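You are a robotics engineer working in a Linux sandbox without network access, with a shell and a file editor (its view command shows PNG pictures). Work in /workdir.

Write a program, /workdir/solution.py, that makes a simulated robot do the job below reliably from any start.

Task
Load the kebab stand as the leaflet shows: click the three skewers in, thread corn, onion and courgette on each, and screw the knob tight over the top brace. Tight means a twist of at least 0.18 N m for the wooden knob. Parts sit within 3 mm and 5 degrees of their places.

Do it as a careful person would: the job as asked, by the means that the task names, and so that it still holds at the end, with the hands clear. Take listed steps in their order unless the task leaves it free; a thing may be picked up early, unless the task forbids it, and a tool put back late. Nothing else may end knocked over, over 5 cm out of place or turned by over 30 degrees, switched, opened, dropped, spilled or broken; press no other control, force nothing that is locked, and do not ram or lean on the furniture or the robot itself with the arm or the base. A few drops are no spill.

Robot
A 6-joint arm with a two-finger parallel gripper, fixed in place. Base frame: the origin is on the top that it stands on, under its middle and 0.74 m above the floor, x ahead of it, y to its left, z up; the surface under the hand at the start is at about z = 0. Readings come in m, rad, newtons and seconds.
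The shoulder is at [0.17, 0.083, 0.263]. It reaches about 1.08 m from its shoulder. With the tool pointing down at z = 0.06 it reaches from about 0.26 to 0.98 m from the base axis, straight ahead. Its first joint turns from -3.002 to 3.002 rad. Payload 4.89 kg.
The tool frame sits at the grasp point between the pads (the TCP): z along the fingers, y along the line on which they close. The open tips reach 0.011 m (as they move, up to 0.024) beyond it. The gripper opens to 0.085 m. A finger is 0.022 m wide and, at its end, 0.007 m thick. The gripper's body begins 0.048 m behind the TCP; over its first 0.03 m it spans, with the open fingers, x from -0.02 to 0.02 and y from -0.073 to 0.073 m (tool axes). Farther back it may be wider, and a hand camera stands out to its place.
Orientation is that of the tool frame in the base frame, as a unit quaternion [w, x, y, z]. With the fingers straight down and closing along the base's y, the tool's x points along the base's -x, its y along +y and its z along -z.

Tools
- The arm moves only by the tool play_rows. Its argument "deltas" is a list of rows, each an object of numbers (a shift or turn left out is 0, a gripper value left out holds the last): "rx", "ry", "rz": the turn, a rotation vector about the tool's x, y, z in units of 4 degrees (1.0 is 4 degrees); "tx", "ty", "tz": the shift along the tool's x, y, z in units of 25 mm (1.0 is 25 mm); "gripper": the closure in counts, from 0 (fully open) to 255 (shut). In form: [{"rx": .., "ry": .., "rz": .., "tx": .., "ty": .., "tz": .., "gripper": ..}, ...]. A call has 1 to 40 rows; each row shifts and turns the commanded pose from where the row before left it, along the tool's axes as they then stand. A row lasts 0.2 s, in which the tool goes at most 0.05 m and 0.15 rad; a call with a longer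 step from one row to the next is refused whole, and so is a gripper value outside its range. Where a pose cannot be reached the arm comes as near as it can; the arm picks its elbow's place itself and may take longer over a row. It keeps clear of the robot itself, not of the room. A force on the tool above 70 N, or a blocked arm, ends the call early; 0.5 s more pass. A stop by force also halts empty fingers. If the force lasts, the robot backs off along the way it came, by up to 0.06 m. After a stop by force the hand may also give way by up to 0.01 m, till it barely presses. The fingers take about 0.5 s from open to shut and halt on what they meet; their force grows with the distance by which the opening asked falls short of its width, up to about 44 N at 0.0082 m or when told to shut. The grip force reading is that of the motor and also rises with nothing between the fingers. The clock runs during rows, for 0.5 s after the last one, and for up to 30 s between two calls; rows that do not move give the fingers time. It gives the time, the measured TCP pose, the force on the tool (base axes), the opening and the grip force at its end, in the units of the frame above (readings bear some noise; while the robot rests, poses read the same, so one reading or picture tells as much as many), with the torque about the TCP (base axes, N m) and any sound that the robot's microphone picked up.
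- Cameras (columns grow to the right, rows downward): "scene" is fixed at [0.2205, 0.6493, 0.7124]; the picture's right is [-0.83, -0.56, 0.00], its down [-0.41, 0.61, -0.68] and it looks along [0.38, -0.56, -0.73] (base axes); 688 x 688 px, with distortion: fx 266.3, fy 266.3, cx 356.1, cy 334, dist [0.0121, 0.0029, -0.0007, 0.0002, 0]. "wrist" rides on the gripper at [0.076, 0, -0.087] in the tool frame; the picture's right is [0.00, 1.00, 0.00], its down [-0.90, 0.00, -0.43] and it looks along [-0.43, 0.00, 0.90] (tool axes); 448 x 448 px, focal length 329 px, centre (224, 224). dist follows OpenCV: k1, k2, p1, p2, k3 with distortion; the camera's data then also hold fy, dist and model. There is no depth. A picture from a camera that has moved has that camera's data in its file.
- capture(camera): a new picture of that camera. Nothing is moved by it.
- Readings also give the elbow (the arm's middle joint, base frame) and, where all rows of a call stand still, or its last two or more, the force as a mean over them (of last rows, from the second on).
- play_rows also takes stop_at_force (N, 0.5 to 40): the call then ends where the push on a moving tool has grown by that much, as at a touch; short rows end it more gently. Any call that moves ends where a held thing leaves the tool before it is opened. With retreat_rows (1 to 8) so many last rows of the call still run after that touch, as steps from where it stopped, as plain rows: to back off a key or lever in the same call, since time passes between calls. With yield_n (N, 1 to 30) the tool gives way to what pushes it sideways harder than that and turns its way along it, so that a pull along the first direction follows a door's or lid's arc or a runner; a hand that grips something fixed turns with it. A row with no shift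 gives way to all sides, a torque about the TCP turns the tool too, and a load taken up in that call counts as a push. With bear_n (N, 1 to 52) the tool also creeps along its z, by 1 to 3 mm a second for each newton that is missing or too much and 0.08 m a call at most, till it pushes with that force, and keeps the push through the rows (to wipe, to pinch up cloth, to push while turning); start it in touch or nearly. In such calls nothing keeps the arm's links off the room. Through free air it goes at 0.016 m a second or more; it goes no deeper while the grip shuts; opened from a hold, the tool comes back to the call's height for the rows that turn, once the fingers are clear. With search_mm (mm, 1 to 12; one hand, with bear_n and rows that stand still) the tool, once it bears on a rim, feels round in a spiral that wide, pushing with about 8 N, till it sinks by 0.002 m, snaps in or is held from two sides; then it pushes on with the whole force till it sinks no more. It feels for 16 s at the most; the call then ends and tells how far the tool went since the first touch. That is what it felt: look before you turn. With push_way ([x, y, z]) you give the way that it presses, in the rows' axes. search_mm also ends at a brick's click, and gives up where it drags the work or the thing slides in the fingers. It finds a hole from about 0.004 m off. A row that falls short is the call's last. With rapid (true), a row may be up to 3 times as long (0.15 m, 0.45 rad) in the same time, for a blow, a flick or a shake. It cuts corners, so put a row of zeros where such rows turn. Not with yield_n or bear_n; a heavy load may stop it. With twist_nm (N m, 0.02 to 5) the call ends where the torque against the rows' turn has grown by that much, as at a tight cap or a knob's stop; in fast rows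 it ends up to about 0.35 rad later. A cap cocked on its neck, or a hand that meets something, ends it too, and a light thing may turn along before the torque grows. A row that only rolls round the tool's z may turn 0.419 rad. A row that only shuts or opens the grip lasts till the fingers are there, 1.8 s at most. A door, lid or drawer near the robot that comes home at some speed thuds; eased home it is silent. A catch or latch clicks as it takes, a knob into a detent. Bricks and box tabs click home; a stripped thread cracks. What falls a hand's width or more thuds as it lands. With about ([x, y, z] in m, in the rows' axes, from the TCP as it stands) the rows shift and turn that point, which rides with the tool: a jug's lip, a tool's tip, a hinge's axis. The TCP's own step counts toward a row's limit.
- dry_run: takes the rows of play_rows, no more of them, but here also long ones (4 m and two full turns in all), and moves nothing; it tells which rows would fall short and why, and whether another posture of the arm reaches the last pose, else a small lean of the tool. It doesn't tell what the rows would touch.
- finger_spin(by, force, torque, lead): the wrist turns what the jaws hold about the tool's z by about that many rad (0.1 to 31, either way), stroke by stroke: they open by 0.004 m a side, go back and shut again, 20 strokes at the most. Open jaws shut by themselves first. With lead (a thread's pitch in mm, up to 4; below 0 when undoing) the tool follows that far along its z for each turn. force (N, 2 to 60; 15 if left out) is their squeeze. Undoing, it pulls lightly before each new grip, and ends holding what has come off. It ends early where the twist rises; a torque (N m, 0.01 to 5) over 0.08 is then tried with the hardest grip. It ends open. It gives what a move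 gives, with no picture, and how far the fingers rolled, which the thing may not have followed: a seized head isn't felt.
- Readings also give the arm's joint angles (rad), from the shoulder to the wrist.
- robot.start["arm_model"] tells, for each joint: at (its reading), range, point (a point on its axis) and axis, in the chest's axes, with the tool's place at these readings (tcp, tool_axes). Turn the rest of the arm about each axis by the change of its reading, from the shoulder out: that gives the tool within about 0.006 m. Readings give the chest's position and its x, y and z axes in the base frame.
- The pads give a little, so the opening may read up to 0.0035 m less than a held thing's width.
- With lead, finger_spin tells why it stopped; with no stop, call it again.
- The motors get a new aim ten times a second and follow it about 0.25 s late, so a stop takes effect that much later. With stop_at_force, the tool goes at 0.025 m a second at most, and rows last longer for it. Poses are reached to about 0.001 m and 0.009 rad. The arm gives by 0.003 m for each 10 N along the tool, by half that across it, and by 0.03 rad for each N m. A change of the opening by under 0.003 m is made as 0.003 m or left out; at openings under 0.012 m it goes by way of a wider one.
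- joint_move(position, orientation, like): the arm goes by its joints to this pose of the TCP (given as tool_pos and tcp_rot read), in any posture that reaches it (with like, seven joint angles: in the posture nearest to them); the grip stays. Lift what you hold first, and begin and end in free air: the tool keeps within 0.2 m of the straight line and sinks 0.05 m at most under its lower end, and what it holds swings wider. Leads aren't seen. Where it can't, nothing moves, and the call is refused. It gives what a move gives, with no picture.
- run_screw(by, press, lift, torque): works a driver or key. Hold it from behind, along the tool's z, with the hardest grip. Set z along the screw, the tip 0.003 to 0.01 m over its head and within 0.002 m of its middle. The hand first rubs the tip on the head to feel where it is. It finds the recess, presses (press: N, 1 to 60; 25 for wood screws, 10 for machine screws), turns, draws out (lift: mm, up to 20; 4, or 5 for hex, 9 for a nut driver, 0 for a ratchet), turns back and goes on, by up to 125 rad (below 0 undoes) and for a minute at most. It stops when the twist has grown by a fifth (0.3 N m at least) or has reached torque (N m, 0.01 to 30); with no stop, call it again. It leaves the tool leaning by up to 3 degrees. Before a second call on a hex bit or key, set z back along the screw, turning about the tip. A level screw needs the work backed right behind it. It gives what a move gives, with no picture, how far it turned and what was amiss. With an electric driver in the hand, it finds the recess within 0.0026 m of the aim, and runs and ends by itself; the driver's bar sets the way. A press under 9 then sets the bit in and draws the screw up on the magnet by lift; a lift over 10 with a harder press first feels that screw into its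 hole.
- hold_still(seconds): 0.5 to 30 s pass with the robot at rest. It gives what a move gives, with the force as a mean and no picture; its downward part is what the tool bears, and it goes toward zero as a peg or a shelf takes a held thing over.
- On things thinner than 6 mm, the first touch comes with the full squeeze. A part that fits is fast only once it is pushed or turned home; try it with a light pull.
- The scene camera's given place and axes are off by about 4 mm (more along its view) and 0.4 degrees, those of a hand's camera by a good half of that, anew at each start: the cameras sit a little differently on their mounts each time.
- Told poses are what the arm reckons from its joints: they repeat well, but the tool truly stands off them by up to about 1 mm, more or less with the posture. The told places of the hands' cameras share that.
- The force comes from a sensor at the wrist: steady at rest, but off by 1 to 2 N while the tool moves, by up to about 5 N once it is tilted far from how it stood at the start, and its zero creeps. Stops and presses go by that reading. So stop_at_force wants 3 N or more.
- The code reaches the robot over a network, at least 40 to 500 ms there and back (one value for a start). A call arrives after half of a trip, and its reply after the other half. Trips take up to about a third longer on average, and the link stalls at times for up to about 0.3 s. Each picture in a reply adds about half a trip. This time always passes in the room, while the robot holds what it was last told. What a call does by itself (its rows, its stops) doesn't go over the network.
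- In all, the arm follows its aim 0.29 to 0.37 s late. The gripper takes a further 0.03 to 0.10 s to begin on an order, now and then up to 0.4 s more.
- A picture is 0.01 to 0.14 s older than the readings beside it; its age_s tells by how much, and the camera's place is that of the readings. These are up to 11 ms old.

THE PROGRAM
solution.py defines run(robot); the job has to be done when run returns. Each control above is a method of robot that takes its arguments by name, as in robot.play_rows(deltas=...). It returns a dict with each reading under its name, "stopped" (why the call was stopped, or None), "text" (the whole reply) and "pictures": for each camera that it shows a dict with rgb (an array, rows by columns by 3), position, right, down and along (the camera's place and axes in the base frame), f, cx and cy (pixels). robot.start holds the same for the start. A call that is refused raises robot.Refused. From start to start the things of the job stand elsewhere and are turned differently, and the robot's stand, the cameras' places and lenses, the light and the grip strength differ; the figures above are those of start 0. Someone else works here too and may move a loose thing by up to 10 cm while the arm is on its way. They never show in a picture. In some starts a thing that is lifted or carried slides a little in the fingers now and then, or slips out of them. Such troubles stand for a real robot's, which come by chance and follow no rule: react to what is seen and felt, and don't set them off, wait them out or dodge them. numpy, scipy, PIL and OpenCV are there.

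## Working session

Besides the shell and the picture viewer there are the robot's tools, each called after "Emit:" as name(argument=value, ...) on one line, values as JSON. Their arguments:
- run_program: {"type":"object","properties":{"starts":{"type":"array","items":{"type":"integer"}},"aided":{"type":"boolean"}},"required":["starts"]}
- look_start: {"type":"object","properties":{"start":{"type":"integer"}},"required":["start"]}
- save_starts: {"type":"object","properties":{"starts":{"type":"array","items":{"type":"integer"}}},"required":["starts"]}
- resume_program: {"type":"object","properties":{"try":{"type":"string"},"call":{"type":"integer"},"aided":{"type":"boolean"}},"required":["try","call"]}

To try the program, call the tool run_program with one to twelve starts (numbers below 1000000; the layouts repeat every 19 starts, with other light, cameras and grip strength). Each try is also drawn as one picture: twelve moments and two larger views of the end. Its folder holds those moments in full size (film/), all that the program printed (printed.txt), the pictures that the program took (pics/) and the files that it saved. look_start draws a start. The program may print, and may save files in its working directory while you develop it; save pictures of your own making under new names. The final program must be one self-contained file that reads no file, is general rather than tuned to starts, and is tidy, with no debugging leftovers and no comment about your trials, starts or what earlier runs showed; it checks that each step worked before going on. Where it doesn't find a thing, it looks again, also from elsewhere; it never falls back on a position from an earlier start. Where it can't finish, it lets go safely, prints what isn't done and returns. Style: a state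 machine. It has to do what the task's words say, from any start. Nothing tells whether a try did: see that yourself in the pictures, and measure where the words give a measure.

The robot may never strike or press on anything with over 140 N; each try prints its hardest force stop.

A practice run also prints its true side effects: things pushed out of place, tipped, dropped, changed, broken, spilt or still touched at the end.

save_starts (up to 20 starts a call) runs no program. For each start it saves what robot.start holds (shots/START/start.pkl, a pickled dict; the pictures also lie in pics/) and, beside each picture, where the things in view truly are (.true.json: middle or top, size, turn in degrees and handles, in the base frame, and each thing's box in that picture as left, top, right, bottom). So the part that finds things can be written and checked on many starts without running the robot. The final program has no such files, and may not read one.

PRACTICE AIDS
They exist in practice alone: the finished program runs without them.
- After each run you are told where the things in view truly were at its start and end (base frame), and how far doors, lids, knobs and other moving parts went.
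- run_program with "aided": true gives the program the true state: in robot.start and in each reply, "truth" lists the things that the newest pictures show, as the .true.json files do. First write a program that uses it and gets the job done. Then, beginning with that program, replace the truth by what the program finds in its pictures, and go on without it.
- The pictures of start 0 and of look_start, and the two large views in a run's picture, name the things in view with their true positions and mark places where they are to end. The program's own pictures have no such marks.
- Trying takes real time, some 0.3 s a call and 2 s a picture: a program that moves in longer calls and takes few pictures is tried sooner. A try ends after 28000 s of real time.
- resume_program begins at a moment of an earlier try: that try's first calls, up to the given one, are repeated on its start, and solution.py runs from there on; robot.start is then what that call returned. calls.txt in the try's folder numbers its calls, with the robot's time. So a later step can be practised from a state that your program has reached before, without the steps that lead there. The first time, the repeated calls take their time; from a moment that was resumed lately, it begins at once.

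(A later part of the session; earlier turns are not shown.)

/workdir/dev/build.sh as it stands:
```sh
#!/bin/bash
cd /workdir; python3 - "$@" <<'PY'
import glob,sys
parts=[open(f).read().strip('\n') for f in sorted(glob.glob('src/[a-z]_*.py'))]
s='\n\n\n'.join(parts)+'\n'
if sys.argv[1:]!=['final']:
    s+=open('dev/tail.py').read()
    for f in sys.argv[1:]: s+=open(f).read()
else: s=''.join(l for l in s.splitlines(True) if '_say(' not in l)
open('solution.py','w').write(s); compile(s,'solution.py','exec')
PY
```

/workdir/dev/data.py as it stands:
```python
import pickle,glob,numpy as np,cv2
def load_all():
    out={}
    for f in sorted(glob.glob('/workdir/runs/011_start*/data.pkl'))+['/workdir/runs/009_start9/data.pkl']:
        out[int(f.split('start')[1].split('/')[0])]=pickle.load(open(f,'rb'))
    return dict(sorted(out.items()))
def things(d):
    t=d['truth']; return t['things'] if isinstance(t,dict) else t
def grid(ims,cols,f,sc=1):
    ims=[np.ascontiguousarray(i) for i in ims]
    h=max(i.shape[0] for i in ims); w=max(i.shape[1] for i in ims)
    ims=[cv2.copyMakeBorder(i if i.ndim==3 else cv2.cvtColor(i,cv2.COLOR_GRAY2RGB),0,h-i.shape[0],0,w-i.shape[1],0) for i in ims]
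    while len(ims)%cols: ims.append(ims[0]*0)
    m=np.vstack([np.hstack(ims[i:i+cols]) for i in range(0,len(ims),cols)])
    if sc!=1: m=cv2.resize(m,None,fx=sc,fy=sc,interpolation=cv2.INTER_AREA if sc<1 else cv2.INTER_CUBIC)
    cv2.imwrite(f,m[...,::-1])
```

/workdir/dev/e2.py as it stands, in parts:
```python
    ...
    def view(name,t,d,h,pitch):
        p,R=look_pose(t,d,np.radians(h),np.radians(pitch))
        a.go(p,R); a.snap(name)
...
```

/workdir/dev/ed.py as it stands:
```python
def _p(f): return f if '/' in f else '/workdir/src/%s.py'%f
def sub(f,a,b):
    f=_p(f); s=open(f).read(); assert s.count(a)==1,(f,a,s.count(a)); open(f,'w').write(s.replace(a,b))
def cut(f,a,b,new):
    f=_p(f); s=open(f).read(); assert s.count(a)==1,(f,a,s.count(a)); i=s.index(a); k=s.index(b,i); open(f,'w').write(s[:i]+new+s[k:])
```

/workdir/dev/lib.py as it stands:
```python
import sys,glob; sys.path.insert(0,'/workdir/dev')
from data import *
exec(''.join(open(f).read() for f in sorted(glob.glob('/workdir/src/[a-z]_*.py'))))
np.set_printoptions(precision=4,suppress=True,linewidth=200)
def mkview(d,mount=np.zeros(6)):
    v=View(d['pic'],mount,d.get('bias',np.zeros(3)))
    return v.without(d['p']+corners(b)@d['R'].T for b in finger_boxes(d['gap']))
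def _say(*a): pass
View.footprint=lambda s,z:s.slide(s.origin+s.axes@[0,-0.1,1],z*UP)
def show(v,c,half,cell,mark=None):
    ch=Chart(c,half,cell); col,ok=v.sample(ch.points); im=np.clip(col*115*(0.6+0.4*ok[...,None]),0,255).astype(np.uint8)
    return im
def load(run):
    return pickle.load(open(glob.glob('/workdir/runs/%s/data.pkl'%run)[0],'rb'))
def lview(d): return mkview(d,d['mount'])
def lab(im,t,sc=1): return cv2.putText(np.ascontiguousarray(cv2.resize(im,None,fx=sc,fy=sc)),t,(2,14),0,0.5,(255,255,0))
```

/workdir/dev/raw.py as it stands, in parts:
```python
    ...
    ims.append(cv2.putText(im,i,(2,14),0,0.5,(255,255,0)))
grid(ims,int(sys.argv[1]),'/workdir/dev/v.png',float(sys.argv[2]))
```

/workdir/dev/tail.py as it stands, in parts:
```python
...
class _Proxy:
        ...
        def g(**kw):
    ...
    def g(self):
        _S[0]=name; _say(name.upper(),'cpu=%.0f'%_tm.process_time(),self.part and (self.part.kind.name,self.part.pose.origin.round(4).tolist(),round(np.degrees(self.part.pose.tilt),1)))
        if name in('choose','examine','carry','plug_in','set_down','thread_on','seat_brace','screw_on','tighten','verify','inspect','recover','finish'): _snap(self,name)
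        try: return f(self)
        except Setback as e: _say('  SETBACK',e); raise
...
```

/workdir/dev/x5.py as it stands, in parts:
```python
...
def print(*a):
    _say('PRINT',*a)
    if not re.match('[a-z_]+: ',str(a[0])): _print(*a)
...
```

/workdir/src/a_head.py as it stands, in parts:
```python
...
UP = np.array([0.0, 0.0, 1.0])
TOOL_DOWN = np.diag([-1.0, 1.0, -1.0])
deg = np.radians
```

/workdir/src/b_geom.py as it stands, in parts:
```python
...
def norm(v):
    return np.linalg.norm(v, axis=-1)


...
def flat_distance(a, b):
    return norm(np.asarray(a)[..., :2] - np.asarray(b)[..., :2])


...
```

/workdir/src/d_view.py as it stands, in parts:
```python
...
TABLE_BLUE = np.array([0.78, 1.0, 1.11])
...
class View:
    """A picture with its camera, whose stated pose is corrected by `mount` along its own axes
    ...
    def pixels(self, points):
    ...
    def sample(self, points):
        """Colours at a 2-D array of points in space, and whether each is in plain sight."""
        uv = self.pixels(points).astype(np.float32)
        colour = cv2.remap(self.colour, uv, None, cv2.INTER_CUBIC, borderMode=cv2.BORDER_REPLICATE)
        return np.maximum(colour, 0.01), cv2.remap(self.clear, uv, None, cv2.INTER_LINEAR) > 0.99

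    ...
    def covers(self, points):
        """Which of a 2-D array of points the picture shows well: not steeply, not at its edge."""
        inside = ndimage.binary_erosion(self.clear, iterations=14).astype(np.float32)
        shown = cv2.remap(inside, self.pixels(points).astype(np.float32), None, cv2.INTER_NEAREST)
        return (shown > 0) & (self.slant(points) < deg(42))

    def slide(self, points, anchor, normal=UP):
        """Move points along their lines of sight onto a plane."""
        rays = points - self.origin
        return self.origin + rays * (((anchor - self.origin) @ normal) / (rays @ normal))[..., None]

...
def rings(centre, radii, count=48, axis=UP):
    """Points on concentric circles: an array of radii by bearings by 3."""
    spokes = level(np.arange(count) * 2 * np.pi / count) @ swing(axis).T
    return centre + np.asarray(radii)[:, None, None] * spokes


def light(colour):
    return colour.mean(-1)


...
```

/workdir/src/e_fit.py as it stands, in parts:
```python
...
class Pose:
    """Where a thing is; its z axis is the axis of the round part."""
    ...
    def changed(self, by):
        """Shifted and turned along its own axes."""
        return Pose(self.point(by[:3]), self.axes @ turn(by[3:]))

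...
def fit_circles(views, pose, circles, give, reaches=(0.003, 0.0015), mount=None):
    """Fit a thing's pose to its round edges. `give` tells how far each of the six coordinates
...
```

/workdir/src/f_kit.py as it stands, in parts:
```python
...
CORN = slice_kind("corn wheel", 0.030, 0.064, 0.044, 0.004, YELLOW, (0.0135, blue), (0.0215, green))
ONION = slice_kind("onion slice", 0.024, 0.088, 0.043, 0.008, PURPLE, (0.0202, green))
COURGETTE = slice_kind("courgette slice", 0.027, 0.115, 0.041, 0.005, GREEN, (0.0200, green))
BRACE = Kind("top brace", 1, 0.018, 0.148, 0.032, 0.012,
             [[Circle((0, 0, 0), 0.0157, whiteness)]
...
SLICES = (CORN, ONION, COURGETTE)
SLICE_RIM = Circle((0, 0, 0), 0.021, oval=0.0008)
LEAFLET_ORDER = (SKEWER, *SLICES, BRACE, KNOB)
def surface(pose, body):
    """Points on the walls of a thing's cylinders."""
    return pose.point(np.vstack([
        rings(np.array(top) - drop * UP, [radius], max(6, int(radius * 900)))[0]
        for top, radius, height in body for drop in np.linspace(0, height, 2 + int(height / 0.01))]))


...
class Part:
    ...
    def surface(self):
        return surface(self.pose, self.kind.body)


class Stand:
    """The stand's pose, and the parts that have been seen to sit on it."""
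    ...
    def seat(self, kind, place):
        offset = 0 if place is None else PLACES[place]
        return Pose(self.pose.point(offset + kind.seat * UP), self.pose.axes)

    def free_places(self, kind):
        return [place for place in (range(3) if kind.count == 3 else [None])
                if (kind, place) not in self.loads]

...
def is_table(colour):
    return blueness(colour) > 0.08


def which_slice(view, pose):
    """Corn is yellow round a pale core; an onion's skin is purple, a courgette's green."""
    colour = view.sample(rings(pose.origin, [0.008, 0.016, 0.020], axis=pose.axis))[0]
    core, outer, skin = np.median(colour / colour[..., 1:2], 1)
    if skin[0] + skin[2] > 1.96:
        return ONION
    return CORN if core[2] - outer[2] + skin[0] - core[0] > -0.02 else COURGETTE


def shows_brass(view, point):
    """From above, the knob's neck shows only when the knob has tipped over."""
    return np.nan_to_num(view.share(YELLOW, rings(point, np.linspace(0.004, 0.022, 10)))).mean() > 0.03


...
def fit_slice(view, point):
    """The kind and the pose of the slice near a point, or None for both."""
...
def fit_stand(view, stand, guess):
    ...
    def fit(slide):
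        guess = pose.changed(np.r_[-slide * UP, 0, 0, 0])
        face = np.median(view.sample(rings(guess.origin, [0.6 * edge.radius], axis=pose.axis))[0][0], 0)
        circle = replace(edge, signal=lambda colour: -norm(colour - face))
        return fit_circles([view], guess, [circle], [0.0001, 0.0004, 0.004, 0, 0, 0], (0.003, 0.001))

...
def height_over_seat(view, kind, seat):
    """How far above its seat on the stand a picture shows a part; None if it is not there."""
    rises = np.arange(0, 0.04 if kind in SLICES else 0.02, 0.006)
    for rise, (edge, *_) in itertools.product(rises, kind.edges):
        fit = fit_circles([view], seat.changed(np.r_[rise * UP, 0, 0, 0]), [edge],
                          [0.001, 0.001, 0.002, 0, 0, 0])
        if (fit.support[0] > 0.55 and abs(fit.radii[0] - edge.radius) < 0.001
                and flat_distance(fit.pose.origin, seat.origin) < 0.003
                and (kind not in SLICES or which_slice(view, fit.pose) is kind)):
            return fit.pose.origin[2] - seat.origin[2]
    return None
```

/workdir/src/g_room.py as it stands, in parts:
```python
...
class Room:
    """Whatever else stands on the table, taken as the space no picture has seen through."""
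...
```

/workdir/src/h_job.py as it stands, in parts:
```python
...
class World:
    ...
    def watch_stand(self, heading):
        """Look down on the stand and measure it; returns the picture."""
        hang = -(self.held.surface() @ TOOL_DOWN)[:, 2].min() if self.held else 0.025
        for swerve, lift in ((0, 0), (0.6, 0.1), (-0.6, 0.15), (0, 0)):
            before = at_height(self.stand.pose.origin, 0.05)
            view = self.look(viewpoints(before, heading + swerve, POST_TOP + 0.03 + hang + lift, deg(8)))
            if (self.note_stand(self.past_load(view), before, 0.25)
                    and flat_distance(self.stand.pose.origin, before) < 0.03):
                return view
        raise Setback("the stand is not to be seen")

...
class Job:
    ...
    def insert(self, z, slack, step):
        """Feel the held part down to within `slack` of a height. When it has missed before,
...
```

```bash
cd /workdir && cat > /tmp/e.py <<'EOF'
import sys; sys.path.insert(0,'dev')
from ed import *
sub('f_kit','fit.support[0] > 0.55 and abs(fit.radii[0] - edge.radius) < 0.001\n','fit.support[0] > 0.48 and abs(fit.radii[0] - edge.radius) < 0.0013\n')
sub('f_kit','''    return CORN if core[2] - outer[2] + skin[0] - core[0] > -0.02 else COURGETTE''','''    corn = core[2] - outer[2] + skin[0] - core[0] > -0.02 and skin[0] - skin[2] > 0.07
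    return CORN if corn else COURGETTE''')
EOF
python3 /tmp/e.py; cat > /tmp/c6.py <<'EOF'
exec(open('/workdir/dev/lib.py').read())
from multiprocessing import Pool
D=pickle.load(open('/tmp/verifies.pkl','rb')); KN={k.name:k for k in LEAFLET_ORDER}; TN={'skewer':'steel skewer','knob':'wooden knob'}
def one(x):
    st,run,V=x; n=0
    for d in V:
        v=lview(d); S=Stand(Pose(*d['stand'][:2])); S.loads=[(KN[k],p) for k,p in d['stand'][2]]
        S.pose=fit_stand(v,S,S.pose) or S.pose
        todo=[k for k in LEAFLET_ORDER for _ in range(k.count)][len(S.loads):]
        if not todo: continue
        K=todo[0]
        for pl in S.free_places(K):
            h=height_over_seat(v,K,S.seat(K,pl)); n+=1
            if h is not None: print('false',run,K.name,pl,h,flush=True)
    return n
print(sum(Pool(4).map(one,D)))
EOF
nproc; python3 /tmp/c6.py
cat > /tmp/c7.py <<'EOF'
exec(open('/workdir/dev/lib.py').read())
from multiprocessing import Pool
import collections
D=[x[1] for x in pickle.load(open('/tmp/verifies.pkl','rb'))]; TN={'skewer':'steel skewer','knob':'wooden knob'}
def one(run):
    C=collections.Counter()
    for i,d in enumerate(load(run)['log']):
        if d['tag'] not in('survey','locate','approach') or not d['truth']: continue
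        v=lview(d)
        for t in d['truth']:
            K={k.name:k for k in SLICES}.get(t['name'])
            if not K or t['centre'][2]>0.03 or t['tilt']>25: continue
            p=np.array(t['centre'])+K.depth/2*UP
            if not v.covers(rings(p,[0.025],8)).all(): continue
            k,pose=fit_slice(v,v.slide(p,0.027*UP)); far=norm(p-v.origin)>0.33
            C[K.name,bool(far),'none' if not pose else 'ok' if k is K else 'WRONG '+k.name]+=1
            if pose and k is not K: print(run,i,K.name,k.name,flush=True)
    return C
for k,n in sorted(sum(Pool(4).map(one,D),collections.Counter()).items()): print(k,n)
EOF
python3 /tmp/c7.py
```

```text
2
false 037_start61 onion slice 2 0.01650334249435298
false 033_start41 onion slice 2 0.029599719440077082
false 028_start31 onion slice 2 0.03579952258538743
false 031_start12 onion slice 2 0.024670574796957834
false 024_start7 onion slice 2 0.029610273404060722
773
('corn wheel', False, 'ok') 259
('corn wheel', True, 'ok') 226
('courgette slice', False, 'ok') 341
('courgette slice', True, 'ok') 282
('onion slice', False, 'ok') 277
('onion slice', True, 'none') 2
('onion slice', True, 'ok') 281
```

```bash
cd /workdir && cat > /tmp/c8.py <<'EOF'
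exec(open('/workdir/dev/lib.py').read())
D=pickle.load(open('/tmp/verifies.pkl','rb')); KN={k.name:k for k in LEAFLET_ORDER}
ims=[]
for st,run,V in D:
    if st not in(61,41,31,12,7): continue
    for d in V:
        v=lview(d); S=Stand(Pose(*d['stand'][:2])); S.loads=[(KN[k],p) for k,p in d['stand'][2]]
        if len(S.loads) not in(6,7,8): continue
        S.pose=fit_stand(v,S,S.pose) or S.pose
        seat=S.seat(ONION,2); h=height_over_seat(v,ONION,seat)
        if h is None: continue
        for rise in np.arange(0,0.04,0.006):
            f=fit_circles([v],seat.changed(np.r_[rise*UP,0,0,0]),ONION.edges[0],[0.001,0.001,0.002,0,0,0])
            if f.support[0]>0.48: print(st,len(S.loads),f.support,f.radii,f.pose.origin-seat.origin,which_slice(v,f.pose).name); g=f
        im=d['pic']['rgb'].copy()
        for u in v.pixels(rings(g.pose.origin,[0.0202]))[0]: cv2.circle(im,tuple(np.int32(u)),1,(255,0,0))
        ims.append(im)
grid(ims,3,'/workdir/dev/v.png',0.8)
EOF
python3 /tmp/c8.py
```

```text
61 6 [0.766] [0.02] [ 0.002   0.0007 -0.0006] corn wheel
61 6 [0.8085] [0.0195] [0.0023 0.0008 0.0047] corn wheel
61 6 [0.8478] [0.019] [0.0026 0.0011 0.01  ] courgette slice
61 6 [0.7333] [0.0192] [0.0018 0.0009 0.0165] onion slice
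61 6 [0.5952] [0.0198] [0.0007 0.0003 0.0236] corn wheel
61 6 [0.625] [0.0199] [0.0002 0.     0.0301] corn wheel
61 6 [0.5385] [0.0197] [-0.      0.0004  0.0358] corn wheel
41 6 [0.7925] [0.0197] [ 0.0025  0.0008 -0.0008] corn wheel
41 6 [0.6923] [0.0195] [0.0023 0.0011 0.0049] corn wheel
41 6 [0.78] [0.0191] [0.0026 0.0012 0.0102] corn wheel
41 6 [0.7292] [0.0189] [0.0022 0.0011 0.0162] corn wheel
41 6 [0.6304] [0.0198] [0.0005 0.0006 0.0237] corn wheel
41 6 [0.6136] [0.0197] [0.0002 0.0005 0.0296] onion slice
41 6 [0.5238] [0.02] [-0.0003  0.0002  0.0361] onion slice
12 6 [0.7885] [0.0199] [ 0.0017  0.0012 -0.0005] corn wheel
12 6 [0.8039] [0.0194] [0.0021 0.0014 0.0048] corn wheel
12 6 [0.84] [0.0189] [0.0023 0.0016 0.0101] courgette slice
12 6 [0.6875] [0.0189] [0.002  0.0012 0.0161] courgette slice
12 6 [0.5778] [0.0203] [-0.0003 -0.0002  0.0247] onion slice
12 6 [0.5814] [0.0198] [-0.0001 -0.      0.03  ] onion slice
31 6 [0.898] [0.0199] [ 0.0018  0.0011 -0.0005] corn wheel
31 6 [0.898] [0.0195] [0.0021 0.0014 0.0049] corn wheel
31 6 [0.8085] [0.019] [0.0023 0.0016 0.0101] corn wheel
31 6 [0.7333] [0.0194] [0.0013 0.001  0.0168] corn wheel
31 6 [0.6047] [0.0197] [0.0008 0.     0.0236] corn wheel
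31 6 [0.5854] [0.0201] [ 0.     -0.0004  0.0304] corn wheel
31 6 [0.4878] [0.0197] [-0.0003  0.0006  0.0358] onion slice
7 6 [0.7857] [0.0197] [ 0.0021  0.0004 -0.0006] corn wheel
7 6 [0.8704] [0.0192] [0.0024 0.0006 0.0048] corn wheel
7 6 [0.7925] [0.0191] [0.0024 0.0012 0.0104] corn wheel
7 6 [0.7059] [0.0187] [0.0026 0.0014 0.0158] courgette slice
7 6 [0.5745] [0.0197] [0.0006 0.0003 0.0236] corn wheel
7 6 [0.6222] [0.0196] [0.0003 0.0001 0.0296] onion slice
```

View /workdir/dev/v.png

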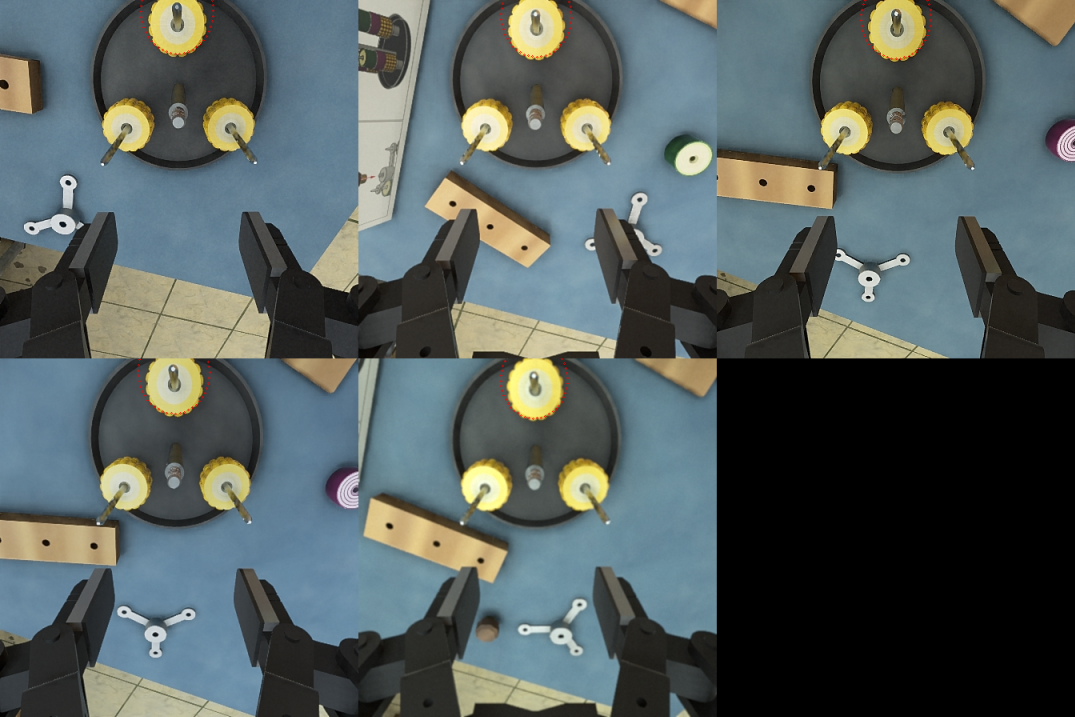

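```bash
cd /workdir && cat > /tmp/c9.py <<'EOF'
exec(open('/workdir/dev/lib.py').read())
from multiprocessing import Pool
D=[x[1] for x in pickle.load(open('/tmp/verifies.pkl','rb'))]
def one(run):
    F=[]
    for i,d in enumerate(load(run)['log']):
        if d['tag'] not in('survey','locate','approach','verify') or not d['truth']: continue
        v=lview(d)
        for t in d['truth']:
            K={k.name:k for k in SLICES}.get(t['name'])
            if not K or t['tilt']>25: continue
            p=np.array(t['centre'])+K.depth/2*UP
            if t['centre'][2]>0.03:
                if d['tag']!='verify' or any(flat_distance(u['centre'],p)<0.02 and u['centre'][2]>p[2] and u['name']!='steel skewer' or u['name']=='top brace' and u['centre'][2]>0.1 for u in d['truth']): continue
                f=fit_circles([v],Pose(p),K.edges[-1],[0.001,0.001,0.002,0,0,0])
            else:
                if not v.covers(rings(p,[0.025],8)).all(): continue
                f=fit_circles([v], Pose(v.slide(p,0.027*UP)), [SLICE_RIM], [0.003, 0.003, 0, 0.1, 0.1, 0], (0.0035,))
            if f.support[0]<0.5: continue
            col,ok=v.sample(rings(f.pose.origin,[0.008,0.016,0.020],axis=f.pose.axis))
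            core,outer,skin=[np.median((c/c[:,1:2])[o],0) for c,o in zip(col,ok)]
            F.append([SLICES.index(K),t['centre'][2]>0.03,outer[0]+outer[2],skin[0]+skin[2],core[2]-outer[2]+skin[0]-core[0],skin[0]-skin[2],outer[2],outer[0]+outer[2]+skin[0]+skin[2]])
    return F
F=np.array(sum(Pool(2).map(one,D),[]))
for k in range(3):
    for s in(0,1):
        r=F[(F[:,0]==k)&(F[:,1]==s)][:,2:]; print(SLICES[k].name,s,len(r),'\n',np.percentile(r,[0,100],axis=0).round(2))
EOF
python3 /tmp/c9.py
```

```text
corn wheel 0 503 
 [[1.42 1.44 0.1  0.11 0.33 2.87]
 [1.9  1.84 0.6  0.76 0.91 3.74]]
corn wheel 1 306 
 [[1.5  1.5  0.08 0.18 0.43 3.  ]
 [1.87 1.8  0.49 0.73 0.89 3.65]]
onion slice 0 610 
 [[ 1.97  2.01 -0.03 -0.1   0.98  3.98]
 [ 2.3   2.61  0.29  0.11  1.15  4.89]]
onion slice 1 292 
 [[ 2.01  2.1   0.03 -0.04  0.96  4.14]
 [ 2.27  2.55  0.24  0.11  1.14  4.79]]
courgette slice 0 661 
 [[ 1.71  1.44 -0.21 -0.04  0.75  3.18]
 [ 2.01  1.87 -0.02  0.24  1.02  3.82]]
courgette slice 1 195 
 [[ 1.72  1.29 -0.33 -0.02  0.76  3.06]
 [ 2.02  1.74 -0.1   0.2   1.01  3.7 ]]
```

```bash
cd /workdir && cat > /tmp/e.py <<'EOF'
import sys; sys.path.insert(0,'dev')
from ed import *
cut('f_kit','    colour = view.sample(rings(pose.origin, [0.008, 0.016, 0.020]','def shows_brass','''    colour, clear = view.sample(rings(pose.origin, [0.008, 0.016, 0.020], axis=pose.axis))
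    core, outer, skin = np.median((colour / colour[..., 1:2])[:, clear[-1] >= clear[-1].max()], 1)
    if skin[0] + skin[2] > 1.94 and outer[2] > 0.93:
        return ONION
    corn = core[2] - outer[2] + skin[0] - core[0] > 0.03 and skin[0] - skin[2] > 0.07
    return CORN if corn else COURGETTE


''')
sub('h_job','''        hang = -(self.held.surface() @ TOOL_DOWN)[:, 2].min() if self.held else 0.025
''','''        hang = -(self.held.surface() @ TOOL_DOWN)[:, 2].min() if self.held else 0.025
        ahead = deg(8 if self.held else 12)
''')
sub('h_job','POST_TOP + 0.03 + hang + lift, deg(8)))','POST_TOP + 0.03 + hang + lift, ahead))')
EOF
python3 /tmp/e.py; python3 /tmp/c6.py; python3 /tmp/c7.py;  python3 /tmp/c5.py | grep -v "^[ \[(]"
```

```text
773
('corn wheel', False, 'ok') 259
('corn wheel', True, 'ok') 226
('courgette slice', False, 'ok') 341
('courgette slice', True, 'ok') 282
('onion slice', False, 'ok') 277
('onion slice', True, 'none') 2
('onion slice', True, 'ok') 281
nofit 023_start3
nofit 023_start0
```

Emit:
save_starts(starts=[200,201,202,203,204,205,206,207,208,209,210,211,212,213,214,215,216,217,218,219])

```text
shots/200: start.pkl, pics/000_scene.true.json, pics/000_wrist.true.json
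shots/201: start.pkl, pics/000_scene.true.json, pics/000_wrist.true.json
shots/202: start.pkl, pics/000_scene.true.json, pics/000_wrist.true.json
shots/203: start.pkl, pics/000_scene.true.json, pics/000_wrist.true.json
shots/204: start.pkl, pics/000_scene.true.json, pics/000_wrist.true.json
shots/205: start.pkl, pics/000_scene.true.json, pics/000_wrist.true.json
shots/206: start.pkl, pics/000_scene.true.json, pics/000_wrist.true.json
shots/207: start.pkl, pics/000_scene.true.json, pics/000_wrist.true.json
shots/208: start.pkl, pics/000_scene.true.json, pics/000_wrist.true.json
shots/209: start.pkl, pics/000_scene.true.json, pics/000_wrist.true.json
shots/210: start.pkl, pics/000_scene.true.json, pics/000_wrist.true.json
shots/211: start.pkl, pics/000_scene.true.json, pics/000_wrist.true.json
shots/212: start.pkl, pics/000_scene.true.json, pics/000_wrist.true.json
shots/213: start.pkl, pics/000_scene.true.json, pics/000_wrist.true.json
shots/214: start.pkl, pics/000_scene.true.json, pics/000_wrist.true.json
shots/215: start.pkl, pics/000_scene.true.json, pics/000_wrist.true.json
shots/216: start.pkl, pics/000_scene.true.json, pics/000_wrist.true.json
shots/217: start.pkl, pics/000_scene.true.json, pics/000_wrist.true.json
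shots/218: start.pkl, pics/000_scene.true.json, pics/000_wrist.true.json
shots/219: start.pkl, pics/000_scene.true.json, pics/000_wrist.true.json
```

Emit:
save_starts(starts=[220,221,222,223,224,225,226,227,228,229,230,231,232,233,234,235,236,237,238,239])

```text
shots/220: start.pkl, pics/000_scene.true.json, pics/000_wrist.true.json
shots/221: start.pkl, pics/000_scene.true.json, pics/000_wrist.true.json
shots/222: start.pkl, pics/000_scene.true.json, pics/000_wrist.true.json
shots/223: start.pkl, pics/000_scene.true.json, pics/000_wrist.true.json
shots/224: start.pkl, pics/000_scene.true.json, pics/000_wrist.true.json
shots/225: start.pkl, pics/000_scene.true.json, pics/000_wrist.true.json
shots/226: start.pkl, pics/000_scene.true.json, pics/000_wrist.true.json
shots/227: start.pkl, pics/000_scene.true.json, pics/000_wrist.true.json
shots/228: start.pkl, pics/000_scene.true.json, pics/000_wrist.true.json
shots/229: start.pkl, pics/000_scene.true.json, pics/000_wrist.true.json
shots/230: start.pkl, pics/000_scene.true.json, pics/000_wrist.true.json
shots/231: start.pkl, pics/000_scene.true.json, pics/000_wrist.true.json
shots/232: start.pkl, pics/000_scene.true.json, pics/000_wrist.true.json
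shots/233: start.pkl, pics/000_scene.true.json, pics/000_wrist.true.json
shots/234: start.pkl, pics/000_scene.true.json, pics/000_wrist.true.json
shots/235: start.pkl, pics/000_scene.true.json, pics/000_wrist.true.json
shots/236: start.pkl, pics/000_scene.true.json, pics/000_wrist.true.json
shots/237: start.pkl, pics/000_scene.true.json, pics/000_wrist.true.json
shots/238: start.pkl, pics/000_scene.true.json, pics/000_wrist.true.json
shots/239: start.pkl, pics/000_scene.true.json, pics/000_wrist.true.json
```

Emit:
save_starts(starts=[240,241,242,243,244,245,246,247,248,249,250,251,252,253,254,255,256,257,258,259])

```text
shots/240: start.pkl, pics/000_scene.true.json, pics/000_wrist.true.json
shots/241: start.pkl, pics/000_scene.true.json, pics/000_wrist.true.json
shots/242: start.pkl, pics/000_scene.true.json, pics/000_wrist.true.json
shots/243: start.pkl, pics/000_scene.true.json, pics/000_wrist.true.json
shots/244: start.pkl, pics/000_scene.true.json, pics/000_wrist.true.json
shots/245: start.pkl, pics/000_scene.true.json, pics/000_wrist.true.json
shots/246: start.pkl, pics/000_scene.true.json, pics/000_wrist.true.json
shots/247: start.pkl, pics/000_scene.true.json, pics/000_wrist.true.json
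shots/248: start.pkl, pics/000_scene.true.json, pics/000_wrist.true.json
shots/249: start.pkl, pics/000_scene.true.json, pics/000_wrist.true.json
shots/250: start.pkl, pics/000_scene.true.json, pics/000_wrist.true.json
shots/251: start.pkl, pics/000_scene.true.json, pics/000_wrist.true.json
shots/252: start.pkl, pics/000_scene.true.json, pics/000_wrist.true.json
shots/253: start.pkl, pics/000_scene.true.json, pics/000_wrist.true.json
shots/254: start.pkl, pics/000_scene.true.json, pics/000_wrist.true.json
shots/255: start.pkl, pics/000_scene.true.json, pics/000_wrist.true.json
shots/256: start.pkl, pics/000_scene.true.json, pics/000_wrist.true.json
shots/257: start.pkl, pics/000_scene.true.json, pics/000_wrist.true.json
shots/258: start.pkl, pics/000_scene.true.json, pics/000_wrist.true.json
shots/259: start.pkl, pics/000_scene.true.json, pics/000_wrist.true.json
```

Emit:
save_starts(starts=[260,261,262,263,264,265,266,267,268,269,270,271,272,273,274,275,276,277,278,279])

```text
shots/260: start.pkl, pics/000_scene.true.json, pics/000_wrist.true.json
shots/261: start.pkl, pics/000_scene.true.json, pics/000_wrist.true.json
shots/262: start.pkl, pics/000_scene.true.json, pics/000_wrist.true.json
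shots/263: start.pkl, pics/000_scene.true.json, pics/000_wrist.true.json
shots/264: start.pkl, pics/000_scene.true.json, pics/000_wrist.true.json
shots/265: start.pkl, pics/000_scene.true.json, pics/000_wrist.true.json
shots/266: start.pkl, pics/000_scene.true.json, pics/000_wrist.true.json
shots/267: start.pkl, pics/000_scene.true.json, pics/000_wrist.true.json
shots/268: start.pkl, pics/000_scene.true.json, pics/000_wrist.true.json
shots/269: start.pkl, pics/000_scene.true.json, pics/000_wrist.true.json
shots/270: start.pkl, pics/000_scene.true.json, pics/000_wrist.true.json
shots/271: start.pkl, pics/000_scene.true.json, pics/000_wrist.true.json
shots/272: start.pkl, pics/000_scene.true.json, pics/000_wrist.true.json
shots/273: start.pkl, pics/000_scene.true.json, pics/000_wrist.true.json
shots/274: start.pkl, pics/000_scene.true.json, pics/000_wrist.true.json
shots/275: start.pkl, pics/000_scene.true.json, pics/000_wrist.true.json
shots/276: start.pkl, pics/000_scene.true.json, pics/000_wrist.true.json
shots/277: start.pkl, pics/000_scene.true.json, pics/000_wrist.true.json
shots/278: start.pkl, pics/000_scene.true.json, pics/000_wrist.true.json
shots/279: start.pkl, pics/000_scene.true.json, pics/000_wrist.true.json
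```

Emit:
save_starts(starts=[280,281,282,283,284,285,286,287,288,289,290,291,292,293,294,295,296,297,298,299])

```text
shots/280: start.pkl, pics/000_scene.true.json, pics/000_wrist.true.json
shots/281: start.pkl, pics/000_scene.true.json, pics/000_wrist.true.json
shots/282: start.pkl, pics/000_scene.true.json, pics/000_wrist.true.json
shots/283: start.pkl, pics/000_scene.true.json, pics/000_wrist.true.json
shots/284: start.pkl, pics/000_scene.true.json, pics/000_wrist.true.json
shots/285: start.pkl, pics/000_scene.true.json, pics/000_wrist.true.json
shots/286: start.pkl, pics/000_scene.true.json, pics/000_wrist.true.json
shots/287: start.pkl, pics/000_scene.true.json, pics/000_wrist.true.json
shots/288: start.pkl, pics/000_scene.true.json, pics/000_wrist.true.json
shots/289: start.pkl, pics/000_scene.true.json, pics/000_wrist.true.json
shots/290: start.pkl, pics/000_scene.true.json, pics/000_wrist.true.json
shots/291: start.pkl, pics/000_scene.true.json, pics/000_wrist.true.json
shots/292: start.pkl, pics/000_scene.true.json, pics/000_wrist.true.json
shots/293: start.pkl, pics/000_scene.true.json, pics/000_wrist.true.json
shots/294: start.pkl, pics/000_scene.true.json, pics/000_wrist.true.json
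shots/295: start.pkl, pics/000_scene.true.json, pics/000_wrist.true.json
shots/296: start.pkl, pics/000_scene.true.json, pics/000_wrist.true.json
shots/297: start.pkl, pics/000_scene.true.json, pics/000_wrist.true.json
shots/298: start.pkl, pics/000_scene.true.json, pics/000_wrist.true.json
shots/299: start.pkl, pics/000_scene.true.json, pics/000_wrist.true.json
```

Emit:
save_starts(starts=[300,301,302,303,304,305,306,307,308,309,310,311,312,313,314,315,316,317,318,319])

```text
shots/300: start.pkl, pics/000_scene.true.json, pics/000_wrist.true.json
shots/301: start.pkl, pics/000_scene.true.json, pics/000_wrist.true.json
shots/302: start.pkl, pics/000_scene.true.json, pics/000_wrist.true.json
shots/303: start.pkl, pics/000_scene.true.json, pics/000_wrist.true.json
shots/304: start.pkl, pics/000_scene.true.json, pics/000_wrist.true.json
shots/305: start.pkl, pics/000_scene.true.json, pics/000_wrist.true.json
shots/306: start.pkl, pics/000_scene.true.json, pics/000_wrist.true.json
shots/307: start.pkl, pics/000_scene.true.json, pics/000_wrist.true.json
shots/308: start.pkl, pics/000_scene.true.json, pics/000_wrist.true.json
shots/309: start.pkl, pics/000_scene.true.json, pics/000_wrist.true.json
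shots/310: start.pkl, pics/000_scene.true.json, pics/000_wrist.true.json
shots/311: start.pkl, pics/000_scene.true.json, pics/000_wrist.true.json
shots/312: start.pkl, pics/000_scene.true.json, pics/000_wrist.true.json
shots/313: start.pkl, pics/000_scene.true.json, pics/000_wrist.true.json
shots/314: start.pkl, pics/000_scene.true.json, pics/000_wrist.true.json
shots/315: start.pkl, pics/000_scene.true.json, pics/000_wrist.true.json
shots/316: start.pkl, pics/000_scene.true.json, pics/000_wrist.true.json
shots/317: start.pkl, pics/000_scene.true.json, pics/000_wrist.true.json
shots/318: start.pkl, pics/000_scene.true.json, pics/000_wrist.true.json
shots/319: start.pkl, pics/000_scene.true.json, pics/000_wrist.true.json
```

```bash
cd /workdir && cat > dev/light.py <<'EOF'
exec(open('/workdir/dev/lib.py').read())
R=[];I={}
for st in range(200,320):
    s=pickle.load(open('/workdir/shots/%d/start.pkl'%st,'rb')); v=View(s['pictures']['wrist']); I[st]=v.rgb.astype(np.uint8)
    tab=np.median(v.rgb/(v.colour+1e-6),(0,1))*TABLE_BLUE
    g=v.rgb[...,1]; m=is_table(cv2.blur(v.colour,(9,9))+.01); noise=np.median(abs(g-cv2.GaussianBlur(g,(0,0),2))[m])/tab[1]*100
    a=abs(cv2.Laplacian(cv2.GaussianBlur(g,(0,0),0.7),-1)); b=abs(cv2.Laplacian(cv2.GaussianBlur(g,(0,0),2),-1))
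    sv=View(s['pictures']['scene']); room=Room(sv,np.array([0.17,0.08,0.26]))
    R.append([st,tab[1],tab[0]/tab[1],tab[2]/tab[1],noise,np.percentile(a,99.5)/np.percentile(b,99.5),(v.rgb.max(-1)>250).mean()*100,room.table.sum()/1e4,np.percentile(light(v.colour),95)])
R=np.array(R); names='bright r/g b/g noise sharp sat area p95'.split()
pick=[]
for k,n in enumerate(names,1):
    o=np.argsort(R[:,k]); print(n,[(int(R[i,0]),round(float(R[i,k]),2)) for i in np.r_[o[:3],o[60],o[-3:]]]); pick+=[(n,int(R[o[0],0])),(n,int(R[o[-1],0]))]
grid([lab(I[s],'%s %d'%(n,s)) for n,s in pick],6,'/workdir/dev/v.png',0.5)
EOF
python3 dev/light.py
```

```text
bright [(236, 27.55), (206, 92.72), (257, 106.55), (297, 141.47), (282, 183.42), (250, 191.71), (271, 203.16)]
r/g [(236, 0.67), (214, 0.72), (239, 0.73), (314, 0.77), (213, 0.84), (316, 0.85), (290, 0.85)]
b/g [(213, 1.02), (290, 1.04), (256, 1.04), (262, 1.11), (248, 1.2), (305, 1.2), (268, 1.24)]
noise [(228, 0.38), (272, 0.41), (271, 0.42), (239, 0.7), (304, 1.38), (303, 1.45), (236, 4.56)]
sharp [(295, 3.0), (258, 3.09), (291, 3.12), (230, 4.88), (289, 7.25), (259, 7.38), (253, 7.7)]
sat [(200, 0.0), (201, 0.0), (206, 0.0), (242, 0.28), (228, 15.42), (250, 18.58), (271, 19.72)]
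area [(256, 0.76), (285, 0.81), (225, 0.84), (219, 1.15), (251, 2.04), (220, 2.23), (243, 2.34)]
p95 [(271, 1.15), (272, 1.18), (261, 1.19), (223, 1.38), (230, 1.67), (208, 1.69), (236, 1.8)]
```

View /workdir/dev/v.png

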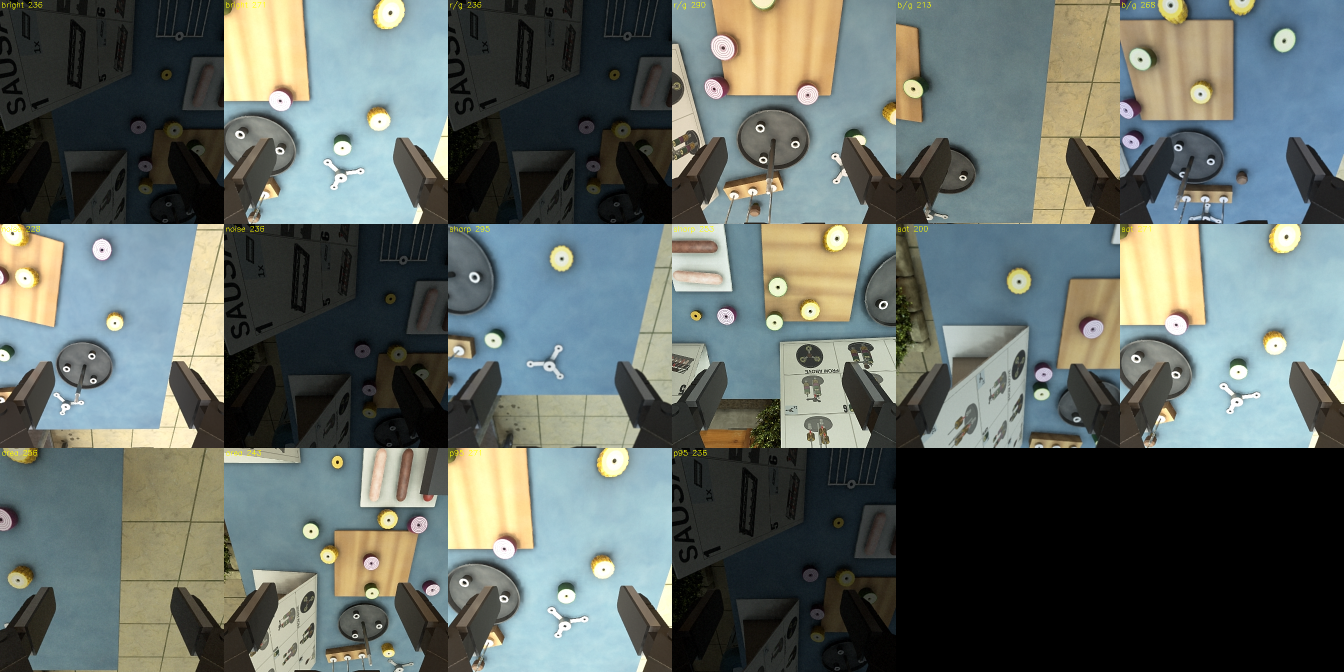

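```bash
cd /workdir && dev/build.sh && python3 dev/smoke.py
```

```text
smoke ok
```

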